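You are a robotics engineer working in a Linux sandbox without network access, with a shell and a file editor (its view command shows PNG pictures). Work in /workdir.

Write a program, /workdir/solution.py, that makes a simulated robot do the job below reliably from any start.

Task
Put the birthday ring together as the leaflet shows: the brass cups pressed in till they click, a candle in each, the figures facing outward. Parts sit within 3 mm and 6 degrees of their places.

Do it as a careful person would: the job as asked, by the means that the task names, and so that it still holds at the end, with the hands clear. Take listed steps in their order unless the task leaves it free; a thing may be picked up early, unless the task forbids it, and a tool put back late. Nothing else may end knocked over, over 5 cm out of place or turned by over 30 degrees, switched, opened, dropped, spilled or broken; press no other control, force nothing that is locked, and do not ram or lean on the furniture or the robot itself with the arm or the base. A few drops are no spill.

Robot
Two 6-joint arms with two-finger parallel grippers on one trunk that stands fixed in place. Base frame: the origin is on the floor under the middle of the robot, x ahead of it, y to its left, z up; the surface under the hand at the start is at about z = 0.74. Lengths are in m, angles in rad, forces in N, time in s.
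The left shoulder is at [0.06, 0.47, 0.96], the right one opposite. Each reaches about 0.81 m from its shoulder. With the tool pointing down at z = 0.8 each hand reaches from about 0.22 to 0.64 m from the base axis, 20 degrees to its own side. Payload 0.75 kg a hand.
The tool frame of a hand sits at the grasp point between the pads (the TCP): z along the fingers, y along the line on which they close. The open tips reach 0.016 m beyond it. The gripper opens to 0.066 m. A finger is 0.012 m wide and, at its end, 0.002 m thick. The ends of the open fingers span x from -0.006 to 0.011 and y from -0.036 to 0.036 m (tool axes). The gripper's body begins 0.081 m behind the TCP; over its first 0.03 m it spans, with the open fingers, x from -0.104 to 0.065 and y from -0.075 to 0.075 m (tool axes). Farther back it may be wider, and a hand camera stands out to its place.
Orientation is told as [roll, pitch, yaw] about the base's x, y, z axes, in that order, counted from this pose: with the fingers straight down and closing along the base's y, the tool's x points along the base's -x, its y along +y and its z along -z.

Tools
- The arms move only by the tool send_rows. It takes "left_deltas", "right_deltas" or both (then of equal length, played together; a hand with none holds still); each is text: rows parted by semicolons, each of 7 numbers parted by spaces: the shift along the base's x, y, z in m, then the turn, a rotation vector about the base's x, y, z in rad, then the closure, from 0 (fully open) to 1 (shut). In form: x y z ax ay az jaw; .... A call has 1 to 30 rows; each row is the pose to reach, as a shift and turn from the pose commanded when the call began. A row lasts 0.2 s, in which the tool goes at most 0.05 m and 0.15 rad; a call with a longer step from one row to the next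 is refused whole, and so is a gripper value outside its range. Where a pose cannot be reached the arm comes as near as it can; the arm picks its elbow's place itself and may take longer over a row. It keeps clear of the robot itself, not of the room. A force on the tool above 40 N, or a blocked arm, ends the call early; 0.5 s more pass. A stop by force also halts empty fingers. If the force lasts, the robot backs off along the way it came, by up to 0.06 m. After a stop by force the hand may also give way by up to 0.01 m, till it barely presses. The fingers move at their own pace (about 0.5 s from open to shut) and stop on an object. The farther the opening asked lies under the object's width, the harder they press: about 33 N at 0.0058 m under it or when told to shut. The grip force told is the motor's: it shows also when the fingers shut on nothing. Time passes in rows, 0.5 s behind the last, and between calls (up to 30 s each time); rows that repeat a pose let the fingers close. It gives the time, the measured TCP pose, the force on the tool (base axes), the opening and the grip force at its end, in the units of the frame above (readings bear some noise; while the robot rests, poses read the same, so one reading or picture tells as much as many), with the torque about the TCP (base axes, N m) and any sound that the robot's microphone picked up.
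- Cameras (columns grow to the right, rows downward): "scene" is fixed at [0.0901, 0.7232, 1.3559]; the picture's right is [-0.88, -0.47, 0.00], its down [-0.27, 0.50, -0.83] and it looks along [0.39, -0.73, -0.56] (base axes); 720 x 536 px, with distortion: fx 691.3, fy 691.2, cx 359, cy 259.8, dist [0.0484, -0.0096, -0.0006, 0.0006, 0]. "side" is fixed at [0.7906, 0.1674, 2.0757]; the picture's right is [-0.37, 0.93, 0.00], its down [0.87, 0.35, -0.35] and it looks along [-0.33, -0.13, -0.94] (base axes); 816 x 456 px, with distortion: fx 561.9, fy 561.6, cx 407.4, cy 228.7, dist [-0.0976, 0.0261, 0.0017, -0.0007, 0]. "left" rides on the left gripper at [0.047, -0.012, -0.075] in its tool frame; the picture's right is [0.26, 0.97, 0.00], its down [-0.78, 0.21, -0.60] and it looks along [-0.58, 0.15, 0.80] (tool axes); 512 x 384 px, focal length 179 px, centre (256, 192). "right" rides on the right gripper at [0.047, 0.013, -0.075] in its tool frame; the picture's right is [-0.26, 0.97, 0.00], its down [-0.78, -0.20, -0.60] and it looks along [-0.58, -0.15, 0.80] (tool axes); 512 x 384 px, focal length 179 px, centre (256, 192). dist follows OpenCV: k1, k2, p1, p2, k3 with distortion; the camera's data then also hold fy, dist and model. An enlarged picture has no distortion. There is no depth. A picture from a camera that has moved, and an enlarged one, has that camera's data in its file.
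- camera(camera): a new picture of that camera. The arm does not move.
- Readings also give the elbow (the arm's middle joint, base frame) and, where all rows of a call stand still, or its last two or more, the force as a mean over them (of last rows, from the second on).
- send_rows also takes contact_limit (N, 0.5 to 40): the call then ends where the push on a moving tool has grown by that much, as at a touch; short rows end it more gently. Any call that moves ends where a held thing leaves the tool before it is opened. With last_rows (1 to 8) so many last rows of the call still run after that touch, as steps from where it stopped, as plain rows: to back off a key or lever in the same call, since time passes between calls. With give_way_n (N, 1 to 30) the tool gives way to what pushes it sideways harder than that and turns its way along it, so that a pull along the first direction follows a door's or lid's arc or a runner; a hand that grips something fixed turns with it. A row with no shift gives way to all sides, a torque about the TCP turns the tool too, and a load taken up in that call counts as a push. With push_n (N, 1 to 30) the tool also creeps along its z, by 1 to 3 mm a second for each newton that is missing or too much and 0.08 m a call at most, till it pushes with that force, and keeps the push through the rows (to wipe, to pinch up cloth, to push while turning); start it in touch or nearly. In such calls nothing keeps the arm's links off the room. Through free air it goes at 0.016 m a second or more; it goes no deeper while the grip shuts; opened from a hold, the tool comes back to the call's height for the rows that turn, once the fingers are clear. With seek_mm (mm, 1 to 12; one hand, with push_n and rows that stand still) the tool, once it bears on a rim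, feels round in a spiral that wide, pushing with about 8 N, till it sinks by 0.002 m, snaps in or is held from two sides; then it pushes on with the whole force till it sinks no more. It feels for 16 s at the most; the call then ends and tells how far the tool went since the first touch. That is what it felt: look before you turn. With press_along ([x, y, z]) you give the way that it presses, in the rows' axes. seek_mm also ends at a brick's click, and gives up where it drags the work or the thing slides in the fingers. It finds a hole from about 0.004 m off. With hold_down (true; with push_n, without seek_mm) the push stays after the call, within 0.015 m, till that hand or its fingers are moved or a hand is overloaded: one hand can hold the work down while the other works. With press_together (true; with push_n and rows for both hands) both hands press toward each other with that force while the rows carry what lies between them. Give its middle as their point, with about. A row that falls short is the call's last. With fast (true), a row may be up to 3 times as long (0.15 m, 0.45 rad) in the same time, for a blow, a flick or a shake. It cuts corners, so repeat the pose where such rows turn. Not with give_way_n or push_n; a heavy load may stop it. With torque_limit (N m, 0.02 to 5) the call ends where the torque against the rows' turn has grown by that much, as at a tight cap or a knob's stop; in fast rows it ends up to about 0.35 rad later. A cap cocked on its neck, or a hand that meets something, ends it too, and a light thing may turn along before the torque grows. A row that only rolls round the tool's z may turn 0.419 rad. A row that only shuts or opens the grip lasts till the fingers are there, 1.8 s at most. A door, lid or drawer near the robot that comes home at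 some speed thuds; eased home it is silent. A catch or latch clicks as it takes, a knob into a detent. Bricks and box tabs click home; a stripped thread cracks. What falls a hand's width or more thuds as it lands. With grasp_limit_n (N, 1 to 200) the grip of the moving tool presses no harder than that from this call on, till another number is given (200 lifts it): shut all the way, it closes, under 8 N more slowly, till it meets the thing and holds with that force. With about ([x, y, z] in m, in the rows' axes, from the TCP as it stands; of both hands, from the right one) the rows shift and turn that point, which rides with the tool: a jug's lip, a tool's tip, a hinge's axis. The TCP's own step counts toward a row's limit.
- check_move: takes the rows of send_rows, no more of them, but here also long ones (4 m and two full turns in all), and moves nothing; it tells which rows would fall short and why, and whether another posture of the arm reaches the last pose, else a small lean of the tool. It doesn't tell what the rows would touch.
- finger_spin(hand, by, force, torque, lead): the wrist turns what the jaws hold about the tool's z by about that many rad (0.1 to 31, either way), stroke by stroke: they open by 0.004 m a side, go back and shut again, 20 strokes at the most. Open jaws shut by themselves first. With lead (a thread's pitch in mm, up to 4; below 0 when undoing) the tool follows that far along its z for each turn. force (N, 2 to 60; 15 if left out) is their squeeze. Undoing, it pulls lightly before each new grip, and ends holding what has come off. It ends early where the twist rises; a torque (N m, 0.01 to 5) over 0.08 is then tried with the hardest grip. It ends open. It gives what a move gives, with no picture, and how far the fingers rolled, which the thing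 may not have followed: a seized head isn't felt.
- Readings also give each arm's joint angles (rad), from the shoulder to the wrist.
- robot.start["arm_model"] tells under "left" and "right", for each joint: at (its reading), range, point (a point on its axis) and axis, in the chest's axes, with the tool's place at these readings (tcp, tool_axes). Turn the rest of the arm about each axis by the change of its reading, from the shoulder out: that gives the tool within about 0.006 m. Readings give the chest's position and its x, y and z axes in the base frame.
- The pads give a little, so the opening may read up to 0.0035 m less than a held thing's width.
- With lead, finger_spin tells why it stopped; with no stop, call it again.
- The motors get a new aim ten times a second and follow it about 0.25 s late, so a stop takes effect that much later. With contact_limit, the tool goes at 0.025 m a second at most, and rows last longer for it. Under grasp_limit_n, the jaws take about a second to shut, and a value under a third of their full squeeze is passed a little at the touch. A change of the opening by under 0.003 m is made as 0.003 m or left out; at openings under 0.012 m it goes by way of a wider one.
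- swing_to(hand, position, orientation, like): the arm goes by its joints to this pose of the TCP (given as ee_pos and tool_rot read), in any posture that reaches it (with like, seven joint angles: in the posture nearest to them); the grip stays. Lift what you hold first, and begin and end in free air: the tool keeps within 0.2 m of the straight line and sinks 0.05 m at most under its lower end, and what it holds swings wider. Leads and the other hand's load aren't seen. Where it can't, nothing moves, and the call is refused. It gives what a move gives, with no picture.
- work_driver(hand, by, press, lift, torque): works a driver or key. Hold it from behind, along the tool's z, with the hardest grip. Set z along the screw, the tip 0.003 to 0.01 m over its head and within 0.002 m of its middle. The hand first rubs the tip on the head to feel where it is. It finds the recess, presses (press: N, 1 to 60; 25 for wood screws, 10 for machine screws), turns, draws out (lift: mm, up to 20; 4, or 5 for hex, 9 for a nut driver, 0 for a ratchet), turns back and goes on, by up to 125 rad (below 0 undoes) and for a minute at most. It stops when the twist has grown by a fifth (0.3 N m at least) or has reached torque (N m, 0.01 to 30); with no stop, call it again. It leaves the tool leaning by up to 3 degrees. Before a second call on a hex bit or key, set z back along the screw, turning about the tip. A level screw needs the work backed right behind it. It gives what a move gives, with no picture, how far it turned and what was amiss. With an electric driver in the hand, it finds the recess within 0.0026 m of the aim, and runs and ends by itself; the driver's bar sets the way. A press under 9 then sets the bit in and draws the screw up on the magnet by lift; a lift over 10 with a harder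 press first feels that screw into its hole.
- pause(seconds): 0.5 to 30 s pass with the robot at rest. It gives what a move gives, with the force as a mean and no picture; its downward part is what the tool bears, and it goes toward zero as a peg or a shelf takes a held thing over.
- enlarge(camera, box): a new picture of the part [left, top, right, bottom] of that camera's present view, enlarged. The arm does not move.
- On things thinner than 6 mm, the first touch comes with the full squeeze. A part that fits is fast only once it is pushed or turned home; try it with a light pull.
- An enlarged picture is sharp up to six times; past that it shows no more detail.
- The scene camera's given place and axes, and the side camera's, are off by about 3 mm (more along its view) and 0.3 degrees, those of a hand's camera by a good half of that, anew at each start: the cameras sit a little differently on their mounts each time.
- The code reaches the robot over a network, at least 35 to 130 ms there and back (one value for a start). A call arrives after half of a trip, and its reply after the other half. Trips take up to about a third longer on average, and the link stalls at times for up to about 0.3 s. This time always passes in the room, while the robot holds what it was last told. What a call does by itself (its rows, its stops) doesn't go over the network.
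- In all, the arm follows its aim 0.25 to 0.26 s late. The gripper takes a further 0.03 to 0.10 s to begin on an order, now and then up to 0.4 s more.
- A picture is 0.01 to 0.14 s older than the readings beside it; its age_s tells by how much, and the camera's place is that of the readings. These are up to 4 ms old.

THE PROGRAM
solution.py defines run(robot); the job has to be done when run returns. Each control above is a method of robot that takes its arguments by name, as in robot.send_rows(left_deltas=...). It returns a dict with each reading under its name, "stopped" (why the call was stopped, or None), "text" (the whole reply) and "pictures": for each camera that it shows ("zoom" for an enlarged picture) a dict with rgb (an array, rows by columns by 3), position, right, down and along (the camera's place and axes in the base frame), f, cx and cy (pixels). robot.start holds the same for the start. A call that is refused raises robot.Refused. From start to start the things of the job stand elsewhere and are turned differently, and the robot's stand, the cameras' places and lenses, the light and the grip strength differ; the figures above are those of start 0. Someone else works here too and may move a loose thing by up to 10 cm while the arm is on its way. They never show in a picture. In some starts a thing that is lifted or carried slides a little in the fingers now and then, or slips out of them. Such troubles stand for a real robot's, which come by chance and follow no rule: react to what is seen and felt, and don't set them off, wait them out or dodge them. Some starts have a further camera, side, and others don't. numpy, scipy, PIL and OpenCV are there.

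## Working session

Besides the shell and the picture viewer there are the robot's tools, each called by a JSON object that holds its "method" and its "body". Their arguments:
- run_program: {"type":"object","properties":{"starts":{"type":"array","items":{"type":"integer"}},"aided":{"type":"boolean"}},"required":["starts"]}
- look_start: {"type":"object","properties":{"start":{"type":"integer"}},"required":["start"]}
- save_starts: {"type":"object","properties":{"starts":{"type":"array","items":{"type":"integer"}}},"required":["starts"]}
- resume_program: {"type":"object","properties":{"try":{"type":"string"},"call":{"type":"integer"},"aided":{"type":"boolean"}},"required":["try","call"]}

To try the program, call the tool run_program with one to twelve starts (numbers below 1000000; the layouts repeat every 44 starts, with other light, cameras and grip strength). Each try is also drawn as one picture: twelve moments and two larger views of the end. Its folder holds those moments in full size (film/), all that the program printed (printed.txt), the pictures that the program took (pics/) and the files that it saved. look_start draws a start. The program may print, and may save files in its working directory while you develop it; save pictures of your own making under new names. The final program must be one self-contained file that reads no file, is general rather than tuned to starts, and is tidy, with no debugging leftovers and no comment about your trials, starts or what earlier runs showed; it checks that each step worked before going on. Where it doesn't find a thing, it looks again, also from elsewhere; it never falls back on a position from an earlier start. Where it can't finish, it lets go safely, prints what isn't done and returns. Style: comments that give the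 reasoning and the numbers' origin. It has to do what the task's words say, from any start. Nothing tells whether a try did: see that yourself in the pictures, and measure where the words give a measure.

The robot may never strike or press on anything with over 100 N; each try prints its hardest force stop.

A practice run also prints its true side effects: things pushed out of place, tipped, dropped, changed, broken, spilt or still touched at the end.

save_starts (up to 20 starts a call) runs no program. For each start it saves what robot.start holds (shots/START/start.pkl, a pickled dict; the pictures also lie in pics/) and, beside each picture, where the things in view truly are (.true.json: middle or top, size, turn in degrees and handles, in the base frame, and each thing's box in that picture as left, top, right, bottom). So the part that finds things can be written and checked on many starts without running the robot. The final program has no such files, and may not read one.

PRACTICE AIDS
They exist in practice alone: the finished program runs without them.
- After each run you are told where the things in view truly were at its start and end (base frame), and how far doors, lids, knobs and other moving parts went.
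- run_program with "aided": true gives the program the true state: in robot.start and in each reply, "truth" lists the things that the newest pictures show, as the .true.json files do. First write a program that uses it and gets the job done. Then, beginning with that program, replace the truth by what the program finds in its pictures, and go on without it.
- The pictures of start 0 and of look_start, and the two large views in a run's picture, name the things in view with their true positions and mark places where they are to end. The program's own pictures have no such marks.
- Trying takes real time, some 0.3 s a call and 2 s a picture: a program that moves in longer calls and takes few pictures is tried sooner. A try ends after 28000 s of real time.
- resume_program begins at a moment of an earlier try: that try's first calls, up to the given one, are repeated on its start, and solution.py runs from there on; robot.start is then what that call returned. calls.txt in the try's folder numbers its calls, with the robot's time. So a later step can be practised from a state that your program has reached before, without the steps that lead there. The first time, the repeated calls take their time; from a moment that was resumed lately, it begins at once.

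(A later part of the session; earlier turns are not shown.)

```bash
cd /workdir && ls src tools && wc -l src/*.py
```

```text
src:
__pycache__
a_geometry.py
b_shapes.py
c_vision.py
d_arm.py
e_finding.py
f_table.py

tools:
__pycache__
calib_data.py
calib_fit.py
dbg.py
exp_survey.py
finger.py
kin.py
mont.py
moves.py
t_col.py
t_find.py
t_leaf.py
t_survey.py
t_table.py
truth.py
  107 src/a_geometry.py
  170 src/b_shapes.py
  283 src/c_vision.py
  195 src/d_arm.py
  203 src/e_finding.py
  117 src/f_table.py
 1075 total
```

View /tmp/a.png

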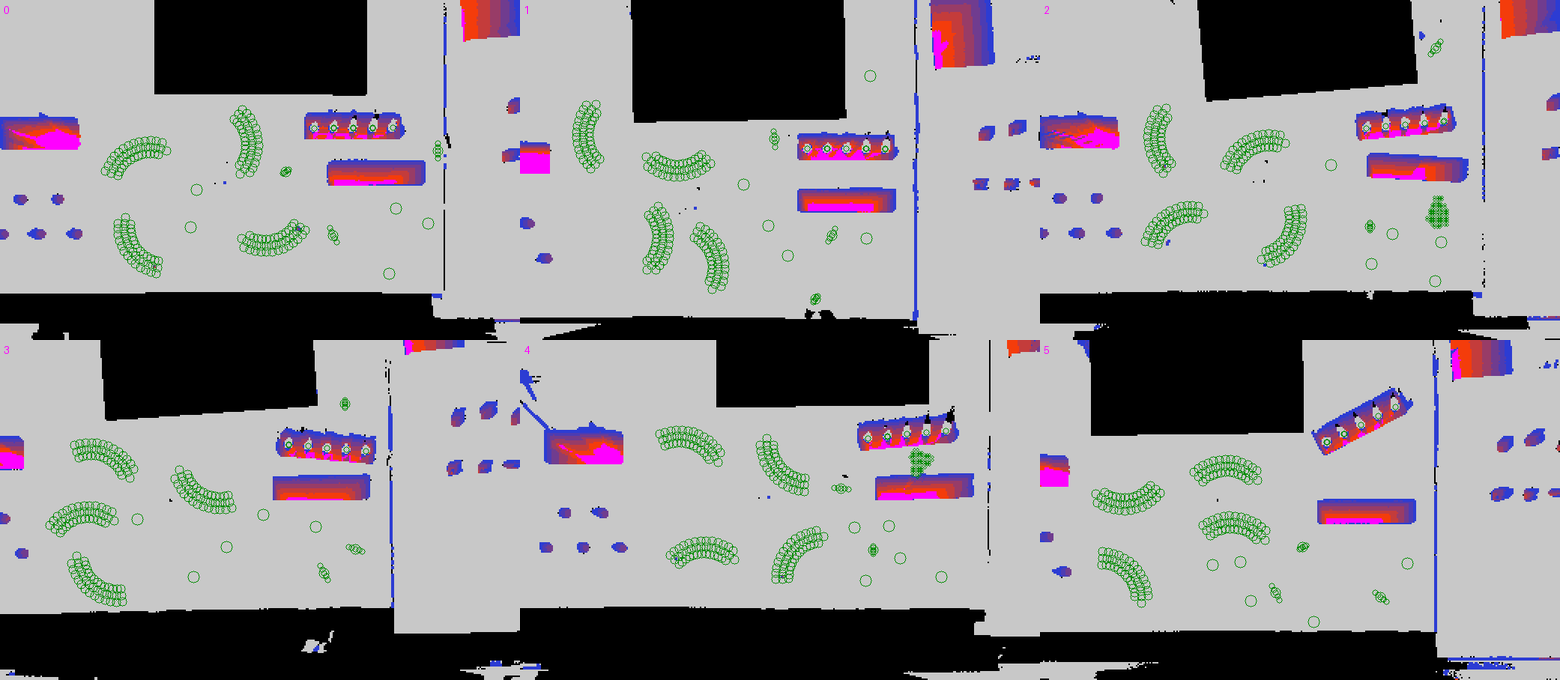

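```bash
cd /workdir && cat src/a_geometry.py src/b_shapes.py
```

```text
import cv2
import numpy as np
from scipy import ndimage

MM = 1e-3
DEG = np.pi / 180
TABLE = 0.74                       # height of the table top, from the robot's data sheet
UP = np.array([0.0, 0.0, 1.0])
DOWN = np.diag([-1.0, 1.0, -1.0])  # tool axes with the fingers straight down


# ---------------------------------------------------------------- poses

def turn(vector):
    """Rotation matrix of a rotation vector."""
    return cv2.Rodrigues(np.asarray(vector, float))[0]


def turn_vector(R):
    """Rotation vector of a rotation matrix."""
    axis = 0.5 * np.array([R[2, 1] - R[1, 2], R[0, 2] - R[2, 0], R[1, 0] - R[0, 1]])
    sine, cosine = np.linalg.norm(axis), 0.5 * (np.trace(R) - 1)
    if cosine < -0.99:
        return cv2.Rodrigues(np.ascontiguousarray(R))[0].ravel()
    return axis * (np.arctan2(sine, cosine) / sine if sine > 1e-12 else 1.0)


def rot_x(a):
    c, s = np.cos(a), np.sin(a)
    return np.array([[1, 0, 0], [0, c, -s], [0, s, c]])


def rot_y(a):
    c, s = np.cos(a), np.sin(a)
    return np.array([[c, 0, s], [0, 1, 0], [-s, 0, c]])


def rot_z(a):
    c, s = np.cos(a), np.sin(a)
    return np.array([[c, -s, 0], [s, c, 0], [0, 0, 1]])


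def pose(R=None, p=(0, 0, 0)):
    T = np.eye(4)
    if R is not None:
        T[:3, :3] = R
    T[:3, 3] = p
    return T


def inverse(T):
    return pose(T[:3, :3].T, -T[:3, :3].T @ T[:3, 3])


def apply(T, points):
    return np.asarray(points) @ T[:3, :3].T + T[:3, 3]


def shifted(T, shift):
    return pose(T[:3, :3], T[:3, 3] + shift)


def nudged(T, step):
    """T moved by a shift and a turn about its own origin, both in base axes."""
    return pose(turn(step[3:]) @ T[:3, :3], T[:3, 3] + step[:3])


def difference(T, origin):
    """The step for which nudged(origin, step) is T."""
    return np.r_[T[:3, 3] - origin[:3, 3], turn_vector(T[:3, :3] @ origin[:3, :3].T)]


def flat(x, y, yaw=0.0, z=TABLE):
    return pose(rot_z(yaw), (x, y, z))


def yaw_of(T):
    return np.arctan2(T[1, 0], T[0, 0])


def lean_of(T):
    """Angle between a thing's own z axis and the vertical."""
    return np.arccos(np.clip(T[2, 2], -1, 1))


def wrap(angle):
    return (angle + np.pi) % (2 * np.pi) - np.pi


def unit(v):
    return v / np.maximum(np.linalg.norm(v, axis=-1, keepdims=True), 1e-12)


def norm(v):
    return np.linalg.norm(v, axis=-1)


def cross(a, b):
    return np.stack([a[..., 1] * b[..., 2] - a[..., 2] * b[..., 1],
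                     a[..., 2] * b[..., 0] - a[..., 0] * b[..., 2],
                     a[..., 0] * b[..., 1] - a[..., 1] * b[..., 0]], -1)


def aligning(a, b):
    """The smallest rotation that takes the direction a to the direction b."""
    axis = cross(a, b)
    return turn(unit(axis) * np.arctan2(norm(axis), a @ b))
from a_geometry import *


# ---------------------------------------------------------------- shapes of the parts
# All sizes were measured in enlarged pictures of the parts. A part's origin lies under its
# middle, with z up. A quarter has y outward and its knob at +x; a figure's front faces -y.

class Solid:
    """A closed surface through a stack of rings, each running counter-clockwise."""

    def __init__(self, rings, colour):
        self.colour = colour
        self.rings = a = np.asarray(rings, float) * MM
        b = np.roll(a, -1, 1)
        self.quads = np.stack([a[:-1], b[:-1], b[1:], a[1:]], 2)
        caps = [np.broadcast_to(sign * cross(a[i], b[i]).sum(0), a[:1].shape)
                for i, sign in ((0, -1), (-1, 1))]
        self.normals = unit(np.concatenate([caps[0], cross(b[1:] - a[:-1], a[1:] - b[:-1]), caps[1]]))
        self.middles = np.concatenate([a[:1], self.quads.mean(2), a[-1:]])

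    def facing(self, eye):
        return ((eye - self.middles) * self.normals).sum(-1) > 0

    def contour(self, eye):
        """The edges between faces turned to the eye and faces turned away, solid on the left."""
        front = self.facing(eye)
        a, b = self.rings, np.roll(self.rings, -1, 1)
        above, below = front[1:] & ~front[:-1], front[:-1] & ~front[1:]
        side, before = front[1:-1], np.roll(front[1:-1], 1, 1)
        rising, falling = before & ~side, side & ~before
        return (np.concatenate([a[above], b[below], a[:-1][rising], a[1:][falling]]),
                np.concatenate([b[above], a[below], a[1:][rising], a[:-1][falling]]))


def arc(x, y, radius, start, end, count):
    angle = np.linspace(start, end, count) * DEG
    return np.c_[x + radius * np.cos(angle), y + radius * np.sin(angle)]


def lathe(profile, colour):
    circle = arc(0, 0, 1, 0, 360, 33)[:-1]
    return Solid([np.c_[circle * r, np.full(len(circle), z)] for r, z in profile], colour)


def plate(outline, colour):
    """A figure's plate: its outline in x and z, 12 mm thick."""
    x, z = np.asarray(outline, float).T
    return Solid([np.c_[x, np.full(len(x), y), z] for y in (6.0, -6.0)], colour)


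def block(x, y, z, colour):
    corners = np.array([[x[0], y[0]], [x[1], y[0]], [x[1], y[1]], [x[0], y[1]]])
    return Solid([np.c_[corners, np.full(4, h)] for h in z], colour)


RING_RADIUS = 82 * MM              # the circle through the holes; the ring is 44 mm wide
RING_HEIGHT = 18 * MM
HOLES = np.array([[side * RING_RADIUS * np.sin(22.5 * DEG),
                   RING_RADIUS * (np.cos(22.5 * DEG) - 1), RING_HEIGHT] for side in (1, -1)])
HOLE_RADIUS = 8.25 * MM
CHAMFER = 0.8 * MM                 # on the upper edges of a quarter and of its holes
NEXT_QUARTER = pose(rot_z(np.pi / 2), (-RING_RADIUS, -RING_RADIUS, 0))


def quarter_outline(inset, gap=0.2, knob=7.5, neck=4.5, socket=8.0, slot=5.0, reach=9.0):
    """Outline in mm, drawn in the first quadrant round the ring's centre and then turned."""
    outer, inner, end = 104 - inset, 60 + inset, gap + inset
    knob, neck, socket, slot = knob - inset, neck - inset, socket + inset, slot + inset
    a, b = np.arcsin(end / outer) / DEG, np.arcsin(end / inner) / DEG
    k, s = np.arcsin(neck / knob) / DEG, np.arcsin(slot / socket) / DEG
    points = np.vstack([
        arc(0, 0, outer, a, 90 - a, 31), [[end, 82 + slot]],
        arc(reach, 82, socket, 180 - s, s - 180, 19), [[end, 82 - slot]],
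        arc(0, 0, inner, 90 - b, b, 23), [[82 - neck, end]],
        arc(82, -reach, knob, 90 + k, 450 - k, 19), [[82 + neck, end]]])
    return points @ rot_z(45 * DEG)[:2, :2].T - [0, 82]


def quarter_solids(colour):
    return [Solid([np.c_[o, np.full(len(o), z)] for o, z in
                   ((quarter_outline(0), 0), (quarter_outline(0), 17.2), (quarter_outline(0.8), 18))],
                  colour)]


def heart_outline():
    t = np.linspace(2.4, -2.4, 37)
    return np.c_[20.8 * np.sin(t) ** 3,
                 32.5 + 1.3 * (13 * np.cos(t) - 5 * np.cos(2 * t) - 2 * np.cos(3 * t) - np.cos(4 * t))]


def flower_outline():
    petals = [arc(12.7 * np.cos(a * DEG), 35.6 + 12.7 * np.sin(a * DEG), 8.7, a - 77, a + 77, 9)[:-1]
              for a in (-30, 30, 90, 150, 210)]
    return np.vstack(petals + [[[-8.5, 20.9], [-6.5, 17], [6.5, 17]]])


FIVE_OUTLINE = np.array([
    (7, 16.5), (10, 19.5), (12, 25), (12.5, 32), (12, 40), (10, 45.5), (7, 48), (3, 48.8), (0, 48.3),
    (-2.2, 46.5), (-2.2, 52.6), (11, 52.6), (11, 62), (-11.7, 62), (-12, 36.5), (-2.3, 36.5),
    (-2, 38.5), (0, 40.3), (2.2, 38), (2.2, 25.5), (0, 23.2), (-2.2, 25.5), (-2.3, 32), (-12.5, 32),
    (-12.3, 24), (-10.5, 19.5), (-7, 16.5)])
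PEG = [(7, 0), (8, 1), (8, 11), (11, 11), (11, 14.5), (8, 17)]
CUP = [(7, 0), (8, 1), (8, 10), (10, 10), (12.5, 25)]
CANDLE = [(6, 0), (6, 68), (1.5, 75)]

# A finger's cross-sections in the tool frame: z, x from and to, and y from and to beyond half
# the opening. They were fitted to the fingers' silhouettes in the hand cameras' pictures.
FINGER = np.array([(-72, -18, 17, 12, 27), (-58, -24, 20, 7.7, 28), (-50, -25, 29.5, 6.6, 25),
                   (-42, -22, 23.5, 5.2, 23), (-34, -17.5, 18.5, 4.1, 23), (0, -7.7, 12.7, 1.1, 7.1),
                   (16, -1, 7.3, 0.1, 1)])
OPEN = 66 * MM


def finger_solids(width, sections=FINGER):
    solids = []
    for side in (1, -1):
        rings = []
        for z, x0, x1, *across in sections:
            y0, y1 = sorted(side * (width / 2 / MM + y) for y in across)
            rings.append([(x0, y0, z), (x1, y0, z), (x1, y1, z), (x0, y1, z)])
        solids.append(Solid(rings, "dark"))
    return solids


SOLIDS = {colour: quarter_solids(colour) for colour in ("blue", "green", "yellow", "red")}
SOLIDS.update(cup=[lathe(CUP, "brass")], candle=[lathe(CANDLE, "wax")],
              five=[plate(FIVE_OUTLINE, "purple"), lathe(PEG, "wood")],
              flower=[plate(flower_outline(), "orange"), lathe(PEG, "wood")],
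              heart=[plate(heart_outline(), "pink"), lathe(PEG, "wood")],
              fingertips=finger_solids(OPEN, FINGER[-3:]))
QUARTERS = ("blue", "green", "yellow", "red")
FIGURES = ("five", "flower", "heart")


def points_within(outline, spacing):
    """A grid of points (mm) that lie well inside an outline."""
    contour = np.asarray(outline, np.float32)
    steps = np.arange(-30, 31) * float(spacing)
    return np.array([(u, v) for u in steps for v in steps
                     if cv2.pointPolygonTest(contour, (u, v), True) > 1.5])


def core_points(kind):
    """Points inside the coloured body of a part."""
    if kind in QUARTERS:
        return np.insert(points_within(quarter_outline(0), 8), 2, 10, axis=1) * MM
    if kind == "candle":
        return np.outer(np.arange(15, 68, 4), UP) * MM
    if kind == "cup":
        section = points_within(CUP + [(-r, z) for r, z in CUP[::-1]], 4)
        return np.vstack([np.insert(section, axis, 0, axis=1) for axis in (0, 1)]) * MM
    return np.insert(points_within(SOLIDS[kind][0].rings[0][:, ::2] / MM, 5), 1, 0, axis=1) * MM


def corners(kind):
    return np.vstack([solid.rings.reshape(-1, 3) for solid in SOLIDS[kind]])


def resting_poses(kind):
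    """The ways in which a part can rest on the table, upright first."""
    tips = {"cup": (0, 80, 180), "candle": (0, 90)}.get(kind, (0,) if kind in QUARTERS else (0, 97, -97))
    poses = [pose(rot_x(tip * DEG)) for tip in tips]
    poses = [shifted(T, UP * (TABLE - apply(T, corners(kind))[:, 2].min())) for T in poses]
    if kind == "candle":
        poses[0][2, 3] += 4 * MM   # in its rack a candle stands 5 mm over the table
    return poses


COUNTS = dict.fromkeys(QUARTERS + FIGURES, 1) | {"cup": 5, "candle": 5}
CORES = {kind: core_points(kind) for kind in COUNTS}
```

```bash
cd /workdir && cat src/c_vision.py
```

```text
from b_shapes import *


# ---------------------------------------------------------------- pictures

# Hue and strength of each colour in the plane (log R/G, log B/G), with the table as white:
# hue, half width of the hue (degrees), and the strengths between which it is that colour.
COLOURS = {"blue": (134, 22, 0.20, 9), "green": (-138, 25, 0.20, 9), "yellow": (-78, 13, 0.36, 9),
           "red": (-2, 14, 0.36, 9), "brass": (-73, 15, 0.40, 9), "orange": (-48, 13, 0.48, 9),
           "pink": (17, 20, 0.20, 0.62), "purple": (63, 20, 0.22, 9), "wax": (-72, 11, 0.14, 0.42),
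           "wood": (-58, 22, 0.16, 0.70)}


def chroma(rgb):
    level = np.log(rgb + 8.0)      # the 8 keeps the grain of dark pixels from counting as colour
    return level[..., 0] - level[..., 1], level[..., 2] - level[..., 1]


def likeness(rgb, colour):
    """How much white-balanced pixels look like a colour, from 0 to 1."""
    hue, width, weakest, strongest = COLOURS[colour]
    a, b = chroma(rgb)
    strength = np.hypot(a, b)
    off = np.abs(wrap(np.arctan2(b, a) - hue * DEG)) / (width * DEG)
    return (np.clip(2.0 - 1.5 * off, 0, 1) * np.clip((strength / weakest - 0.7) / 0.6, 0, 1)
            * np.clip((1.15 - strength / strongest) / 0.3, 0, 1))


class View:
    """A picture with its camera; T takes camera axes (right, down, along) to the base frame."""

    def __init__(self, picture, white):
        self.T = pose(np.c_[picture["right"], picture["down"], picture["along"]], picture["position"])
        u, _, vt = np.linalg.svd(self.T[:3, :3])
        self.T[:3, :3] = u @ vt
        self.f = picture["f"]
        self.centre = np.array([picture["cx"], picture["cy"]]) - 0.5
        self.raw = np.asarray(picture["rgb"])
        self.size = np.array(self.raw.shape[1::-1])
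        self.hidden = np.zeros(self.raw.shape[:2], np.uint8)
        self.balance(white)

    def balance(self, white):
        # Burnt-out pixels have lost the light's colour cast, so they are left as they are.
        rgb = cv2.GaussianBlur(self.raw.astype(np.float32), (0, 0), 0.6)
        burnt = np.clip((rgb.min(2, keepdims=True) - 205) / 45, 0, 1)
        self.rgb = (rgb / (white + burnt * (1 - white))).astype(np.float32)
        self.maps = {}

    def likeness(self, colour):
        if colour not in self.maps:
            self.maps[colour] = (255 * likeness(self.rgb, colour)).astype(np.uint8)
        return self.maps[colour].astype(np.float32) / 255

    def project(self, points):
        local = (points - self.T[:3, 3]) @ self.T[:3, :3]
        return local[..., :2] / np.maximum(local[..., 2:], 0.003) * self.f + self.centre

    def depth(self, points):
        return (points - self.T[:3, 3]) @ self.T[:3, 2]

    def ray(self, pixels):
        d = (np.asarray(pixels, float) - self.centre) / self.f
        return np.concatenate([d, np.ones_like(d[..., :1])], -1) @ self.T[:3, :3].T

    def on_plane(self, pixels, z):
        d = self.ray(pixels)
        return self.T[:3, 3] + d * ((z - self.T[2, 3]) / np.minimum(d[..., 2:], -1e-3))

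    def inside(self, pixels, border=0):
        return ((pixels >= border) & (pixels <= self.size - 1 - border)).all(-1)

    def sample(self, pixels, image=None):
        """The picture's values on a two-dimensional array of pixels."""
        return cv2.remap(self.rgb if image is None else image, pixels.astype(np.float32), None,
                         cv2.INTER_LINEAR, borderMode=cv2.BORDER_REPLICATE)

    def lookup(self, mask, pixels):
        u, v = np.clip(np.rint(pixels), 0, self.size - 1).astype(int).T
        return mask[v, u] > 0

    def draw(self, solids, T, mask=None):
        """The silhouette of solids at the pose T."""
        mask = np.zeros_like(self.hidden) if mask is None else mask
        eye = apply(inverse(T), self.T[:3, 3])
        for solid in solids:
            front = solid.facing(eye)
            corners = [solid.rings[i][None] for i in (0, -1) if front[i, 0]]
            for faces in corners + [solid.quads[front[1:-1]]]:
                points = apply(T, faces)
                points = points[(self.depth(points) > 0.003).all(-1)]
                pixels = np.rint(np.clip(self.project(points), -3000, 3000) * 8).astype(np.int32)
                for polygon in pixels:
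                    cv2.fillPoly(mask, [polygon], 1, shift=3)
        return mask


def table_white(rgb):
    """The light's colour cast, taken from the commonest pale colour in a picture."""
    pixels = rgb[::3, ::3].reshape(-1, 3).astype(np.float32)
    pixels = pixels[(pixels.min(1) > 85) & (pixels.max(1) < 245)]
    if len(pixels) < 200:
        return np.ones(3, np.float32)
    a, b = chroma(pixels)
    near = np.hypot(a - 0.04, b + 0.06) < 0.2
    for _ in range(4):
        if near.sum() < 100:
            return np.ones(3, np.float32)
        near = np.hypot(a - np.median(a[near]), b - np.median(b[near])) < 0.05
    return np.median(pixels[near] / pixels[near].mean(1, keepdims=True), 0)


# ---------------------------------------------------------------- fitting shapes to pictures

def spread(shift, tilt, axes=np.eye(3)):
    """Information matrix of a pose from its standard deviations along and about some axes."""
    blocks = [axes @ np.diag(1.0 / np.square(np.broadcast_to(s, 3))) @ axes.T for s in (shift, tilt)]
    return np.block([[blocks[0], np.zeros((3, 3))], [np.zeros((3, 3)), blocks[1]]])


class Body:
    """A shape whose pose is being fitted, with what was known of that pose before.

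    Sunk is the length of its foot that may be hidden in a hole.
    """

    def __init__(self, kind, T, prior, sunk=-1.0):
        self.kind, self.T, self.before, self.prior, self.sunk = kind, T.copy(), T.copy(), prior, sunk
        self.count = self.matched = 0

    @property
    def score(self):
        """The share of the outline in view that lies on edges of the right colour."""
        return self.matched / max(self.count, 12)


def outline_points(view, body, cover, spacing):
    """Points on a body's outline: places, outward normals in the picture, and their colours."""
    solids = SOLIDS[body.kind]
    eye = apply(inverse(body.T), view.T[:3, 3])
    own = view.draw(solids, body.T)
    found = []
    for solid in solids:
        a, b = (apply(body.T, ends) for ends in solid.contour(eye))
        keep = (view.depth(a) > 0.01) & (view.depth(b) > 0.01)
        a, b = a[keep], b[keep]
        along = view.project(b) - view.project(a)
        length = np.minimum(norm(along), 300)
        ends = np.cumsum(length)
        if len(ends) == 0 or ends[-1] < spacing:
            continue
        at = np.arange(spacing / 2, ends[-1], max(spacing, ends[-1] / 400))
        edge = np.searchsorted(ends, at)
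        points = b[edge] + (a - b)[edge] * ((ends[edge] - at) / length[edge])[:, None]
        normals = unit(along[edge])[:, ::-1] * [-1, 1]
        keep = (~view.lookup(own, view.project(points) + 2.0 * normals)
                & ((points - body.T[:3, 3]) @ body.T[:3, 2] > body.sunk))
        found.append((points[keep], normals[keep], solid.colour))
    if body.kind in QUARTERS:
        found += [hole_points(view, body.T, hole, spacing) for hole in HOLES]
    result = []
    for points, normals, colour in found:
        pixels = view.project(points)
        keep = view.inside(pixels, 4) & ~view.lookup(cover, pixels)
        if keep.any():
            result.append((points[keep], normals[keep], colour))
    return result


def hole_points(view, T, hole, spacing):
    """The rim of a hole's dark bore, which on the near side may hide behind the chamfer."""
    eye = apply(inverse(T), view.T[:3, 3]) - hole
    size = view.f * HOLE_RADIUS / norm(eye)
    if eye[2] < 0.3 * norm(eye) or size < 5 or view.depth(apply(T, hole)) < 0.02:
        return np.zeros((0, 3)), np.zeros((0, 2)), "dark"
    angle = np.linspace(0, 2 * np.pi, int(np.clip(2 * np.pi * size / spacing, 8, 48)), endpoint=False)
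    out = np.c_[np.cos(angle), np.sin(angle), 0 * angle]
    upper = (out @ eye - HOLE_RADIUS > eye[2])[:, None]
    local = hole + out * HOLE_RADIUS + np.where(upper, out * CHAMFER, -UP * CHAMFER)
    points = apply(T, local)
    along = view.project(apply(T, local + 0.1 * MM * cross(UP, out))) - view.project(points)
    return points, unit(along)[:, ::-1] * [-1, 1], "dark"


def find_edges(view, pixels, normals, colour, reach):
    """For each outline point, the distance along its normal to the best edge, and its quality."""
    half = 2
    step = max(reach / 24, 1.0)
    count = int(np.ceil(reach / step))
    t = np.arange(-count - half - 1, count + half + 2) * step
    line = pixels[:, None] + t[None, :, None] * normals[:, None]
    across = (normals[:, ::-1] * [-1, 1])[:, None]
    rgb = (view.sample(line - across) + view.sample(line) + view.sample(line + across)) / 3
    index = np.arange(half + 1, len(t) - half - 1)
    inner, outer = rgb[:, index - half], rgb[:, index + half]
    level = np.log(rgb + 12)
    slope = norm(level[:, index + 1] - level[:, index - 1])
    strength = slope / (slope + 0.12)
    if colour == "dark":
        fits = np.clip((np.log(outer.sum(-1) + 30) - np.log(inner.sum(-1) + 30)) / 0.25, 0, 1)
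        quality = strength * fits
    else:
        like = likeness(rgb, colour)
        within = np.maximum(like[:, index - half], like[:, index - half - 1])
        beyond = np.minimum(like[:, index + half], like[:, index + half + 1])
        # Against a background of a like colour only the edge itself tells, so it counts less.
        quality = strength * within * (1 - 0.7 * beyond)
    best = np.argmax(quality * (1 - 0.35 * (t[index] / (count * step)) ** 2), 1)
    rows = np.arange(len(best))
    # The edge lies where the blend from the inner to the outer colour changes fastest.
    blend = (rgb * unit(outer - inner)[rows, best][:, None]).sum(-1)
    rise = np.maximum(np.diff(blend, axis=1), 0)
    window = index[best][:, None] + np.arange(-half, half)
    weight = rise[rows[:, None], window] ** 2 + 1e-9
    offset = ((t[window] + step / 2) * weight).sum(1) / weight.sum(1)
    return offset, quality[rows, best]


def fit(views, bodies, camera_prior=None, others=(), reaches=(12, 6, 3, 3)):
    """Move the bodies, and the camera if it has a prior, till outlines lie on the edges seen.

    With a camera prior, all views come from one place. The search narrows through reaches (pixels).
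    Others are (kind, pose) of things that may stand in front. Returns the information matrix.
    """
    start = views[0].T.copy()
    size = 6 * (len(bodies) + 1)
    for reach in reaches:
        matches = []
        for view in views:
            eye = view.T[:3, 3]
            things = [(b.kind, b.T, b) for b in bodies] + [(kind, T, None) for kind, T in others]
            things.sort(key=lambda thing: nearness(thing[0], thing[1], eye))
            cover = view.hidden.copy()
            for kind, T, body in things:
                if body is not None:
                    for points, normals, colour in outline_points(view, body, cover, 4.0):
                        pixels = view.project(points)
                        offset, quality = find_edges(view, pixels, normals, colour, reach)
                        matches.append((view, body, apply(inverse(body.T), points), normals,
                                        pixels + offset[:, None] * normals, quality))
                if kind not in QUARTERS or T[2, 3] > TABLE + 4 * MM:
                    cover |= cv2.dilate(view.draw(SOLIDS[kind], T), np.ones((5, 5), np.uint8))
        for softness in (0.6, 0.3, 0.15):
            H, g = np.zeros((size, size)), np.zeros(size)
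            H[:6, :6] = np.eye(6) * 1e14 if camera_prior is None else camera_prior
            g[:6] = -H[:6, :6] @ difference(views[0].T, start)
            for i, body in enumerate(bodies):
                k = slice(6 * i + 6, 6 * i + 12)
                H[k, k], g[k] = body.prior, -body.prior @ difference(body.T, body.before)
                body.count = body.matched = 0
            for view, body, local, normals, edges, quality in matches:
                points = apply(body.T, local)
                pixels = view.project(points)
                miss = ((edges - pixels) * normals).sum(1)
                slant = ((pixels - view.centre) * normals).sum(1, keepdims=True)
                push = np.c_[normals * view.f, -slant] @ view.T[:3, :3].T / view.depth(points)[:, None]
                J = np.c_[-push, -cross(points - view.T[:3, 3], push),
                          push, cross(points - body.T[:3, 3], push)]
                # An edge is good to about a pixel, and a shape to 0.2 mm; neighbours err alike.
                grain = np.hypot(0.7, 0.2 * MM * view.f / view.depth(points))
                scale = np.maximum(grain, softness * reach)
                weight = (np.clip((quality - 0.08) / 0.3, 0, 1) / (1 + (miss / scale) ** 2) ** 2
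                          / (2 * scale) ** 2)
                k = np.r_[0:6, 6 * bodies.index(body) + 6 + np.arange(6)]
                H[np.ix_(k, k)] += J.T @ (J * weight[:, None])
                g[k] += J.T @ (weight * miss)
                body.count += len(miss)
                body.matched += int(((np.abs(miss) < 2 * grain) & (quality > 0.15)).sum())
            step = np.linalg.solve(H, g)
            if camera_prior is not None:
                camera = nudged(views[0].T, step[:6])
                for view in views:
                    view.T = camera
            for i, body in enumerate(bodies):
                body.T = nudged(body.T, step[6 * i + 6:6 * i + 12])
    return H


def nearness(kind, T, eye):
    """Sorts things from front to back; quarters on the table lie under everything else."""
    if kind in QUARTERS and T[2, 3] < TABLE + 4 * MM:
        return 10.0
    return norm(T[:2, 3] - eye[:2]) - 5 * max(T[2, 3] - TABLE, 0)
```

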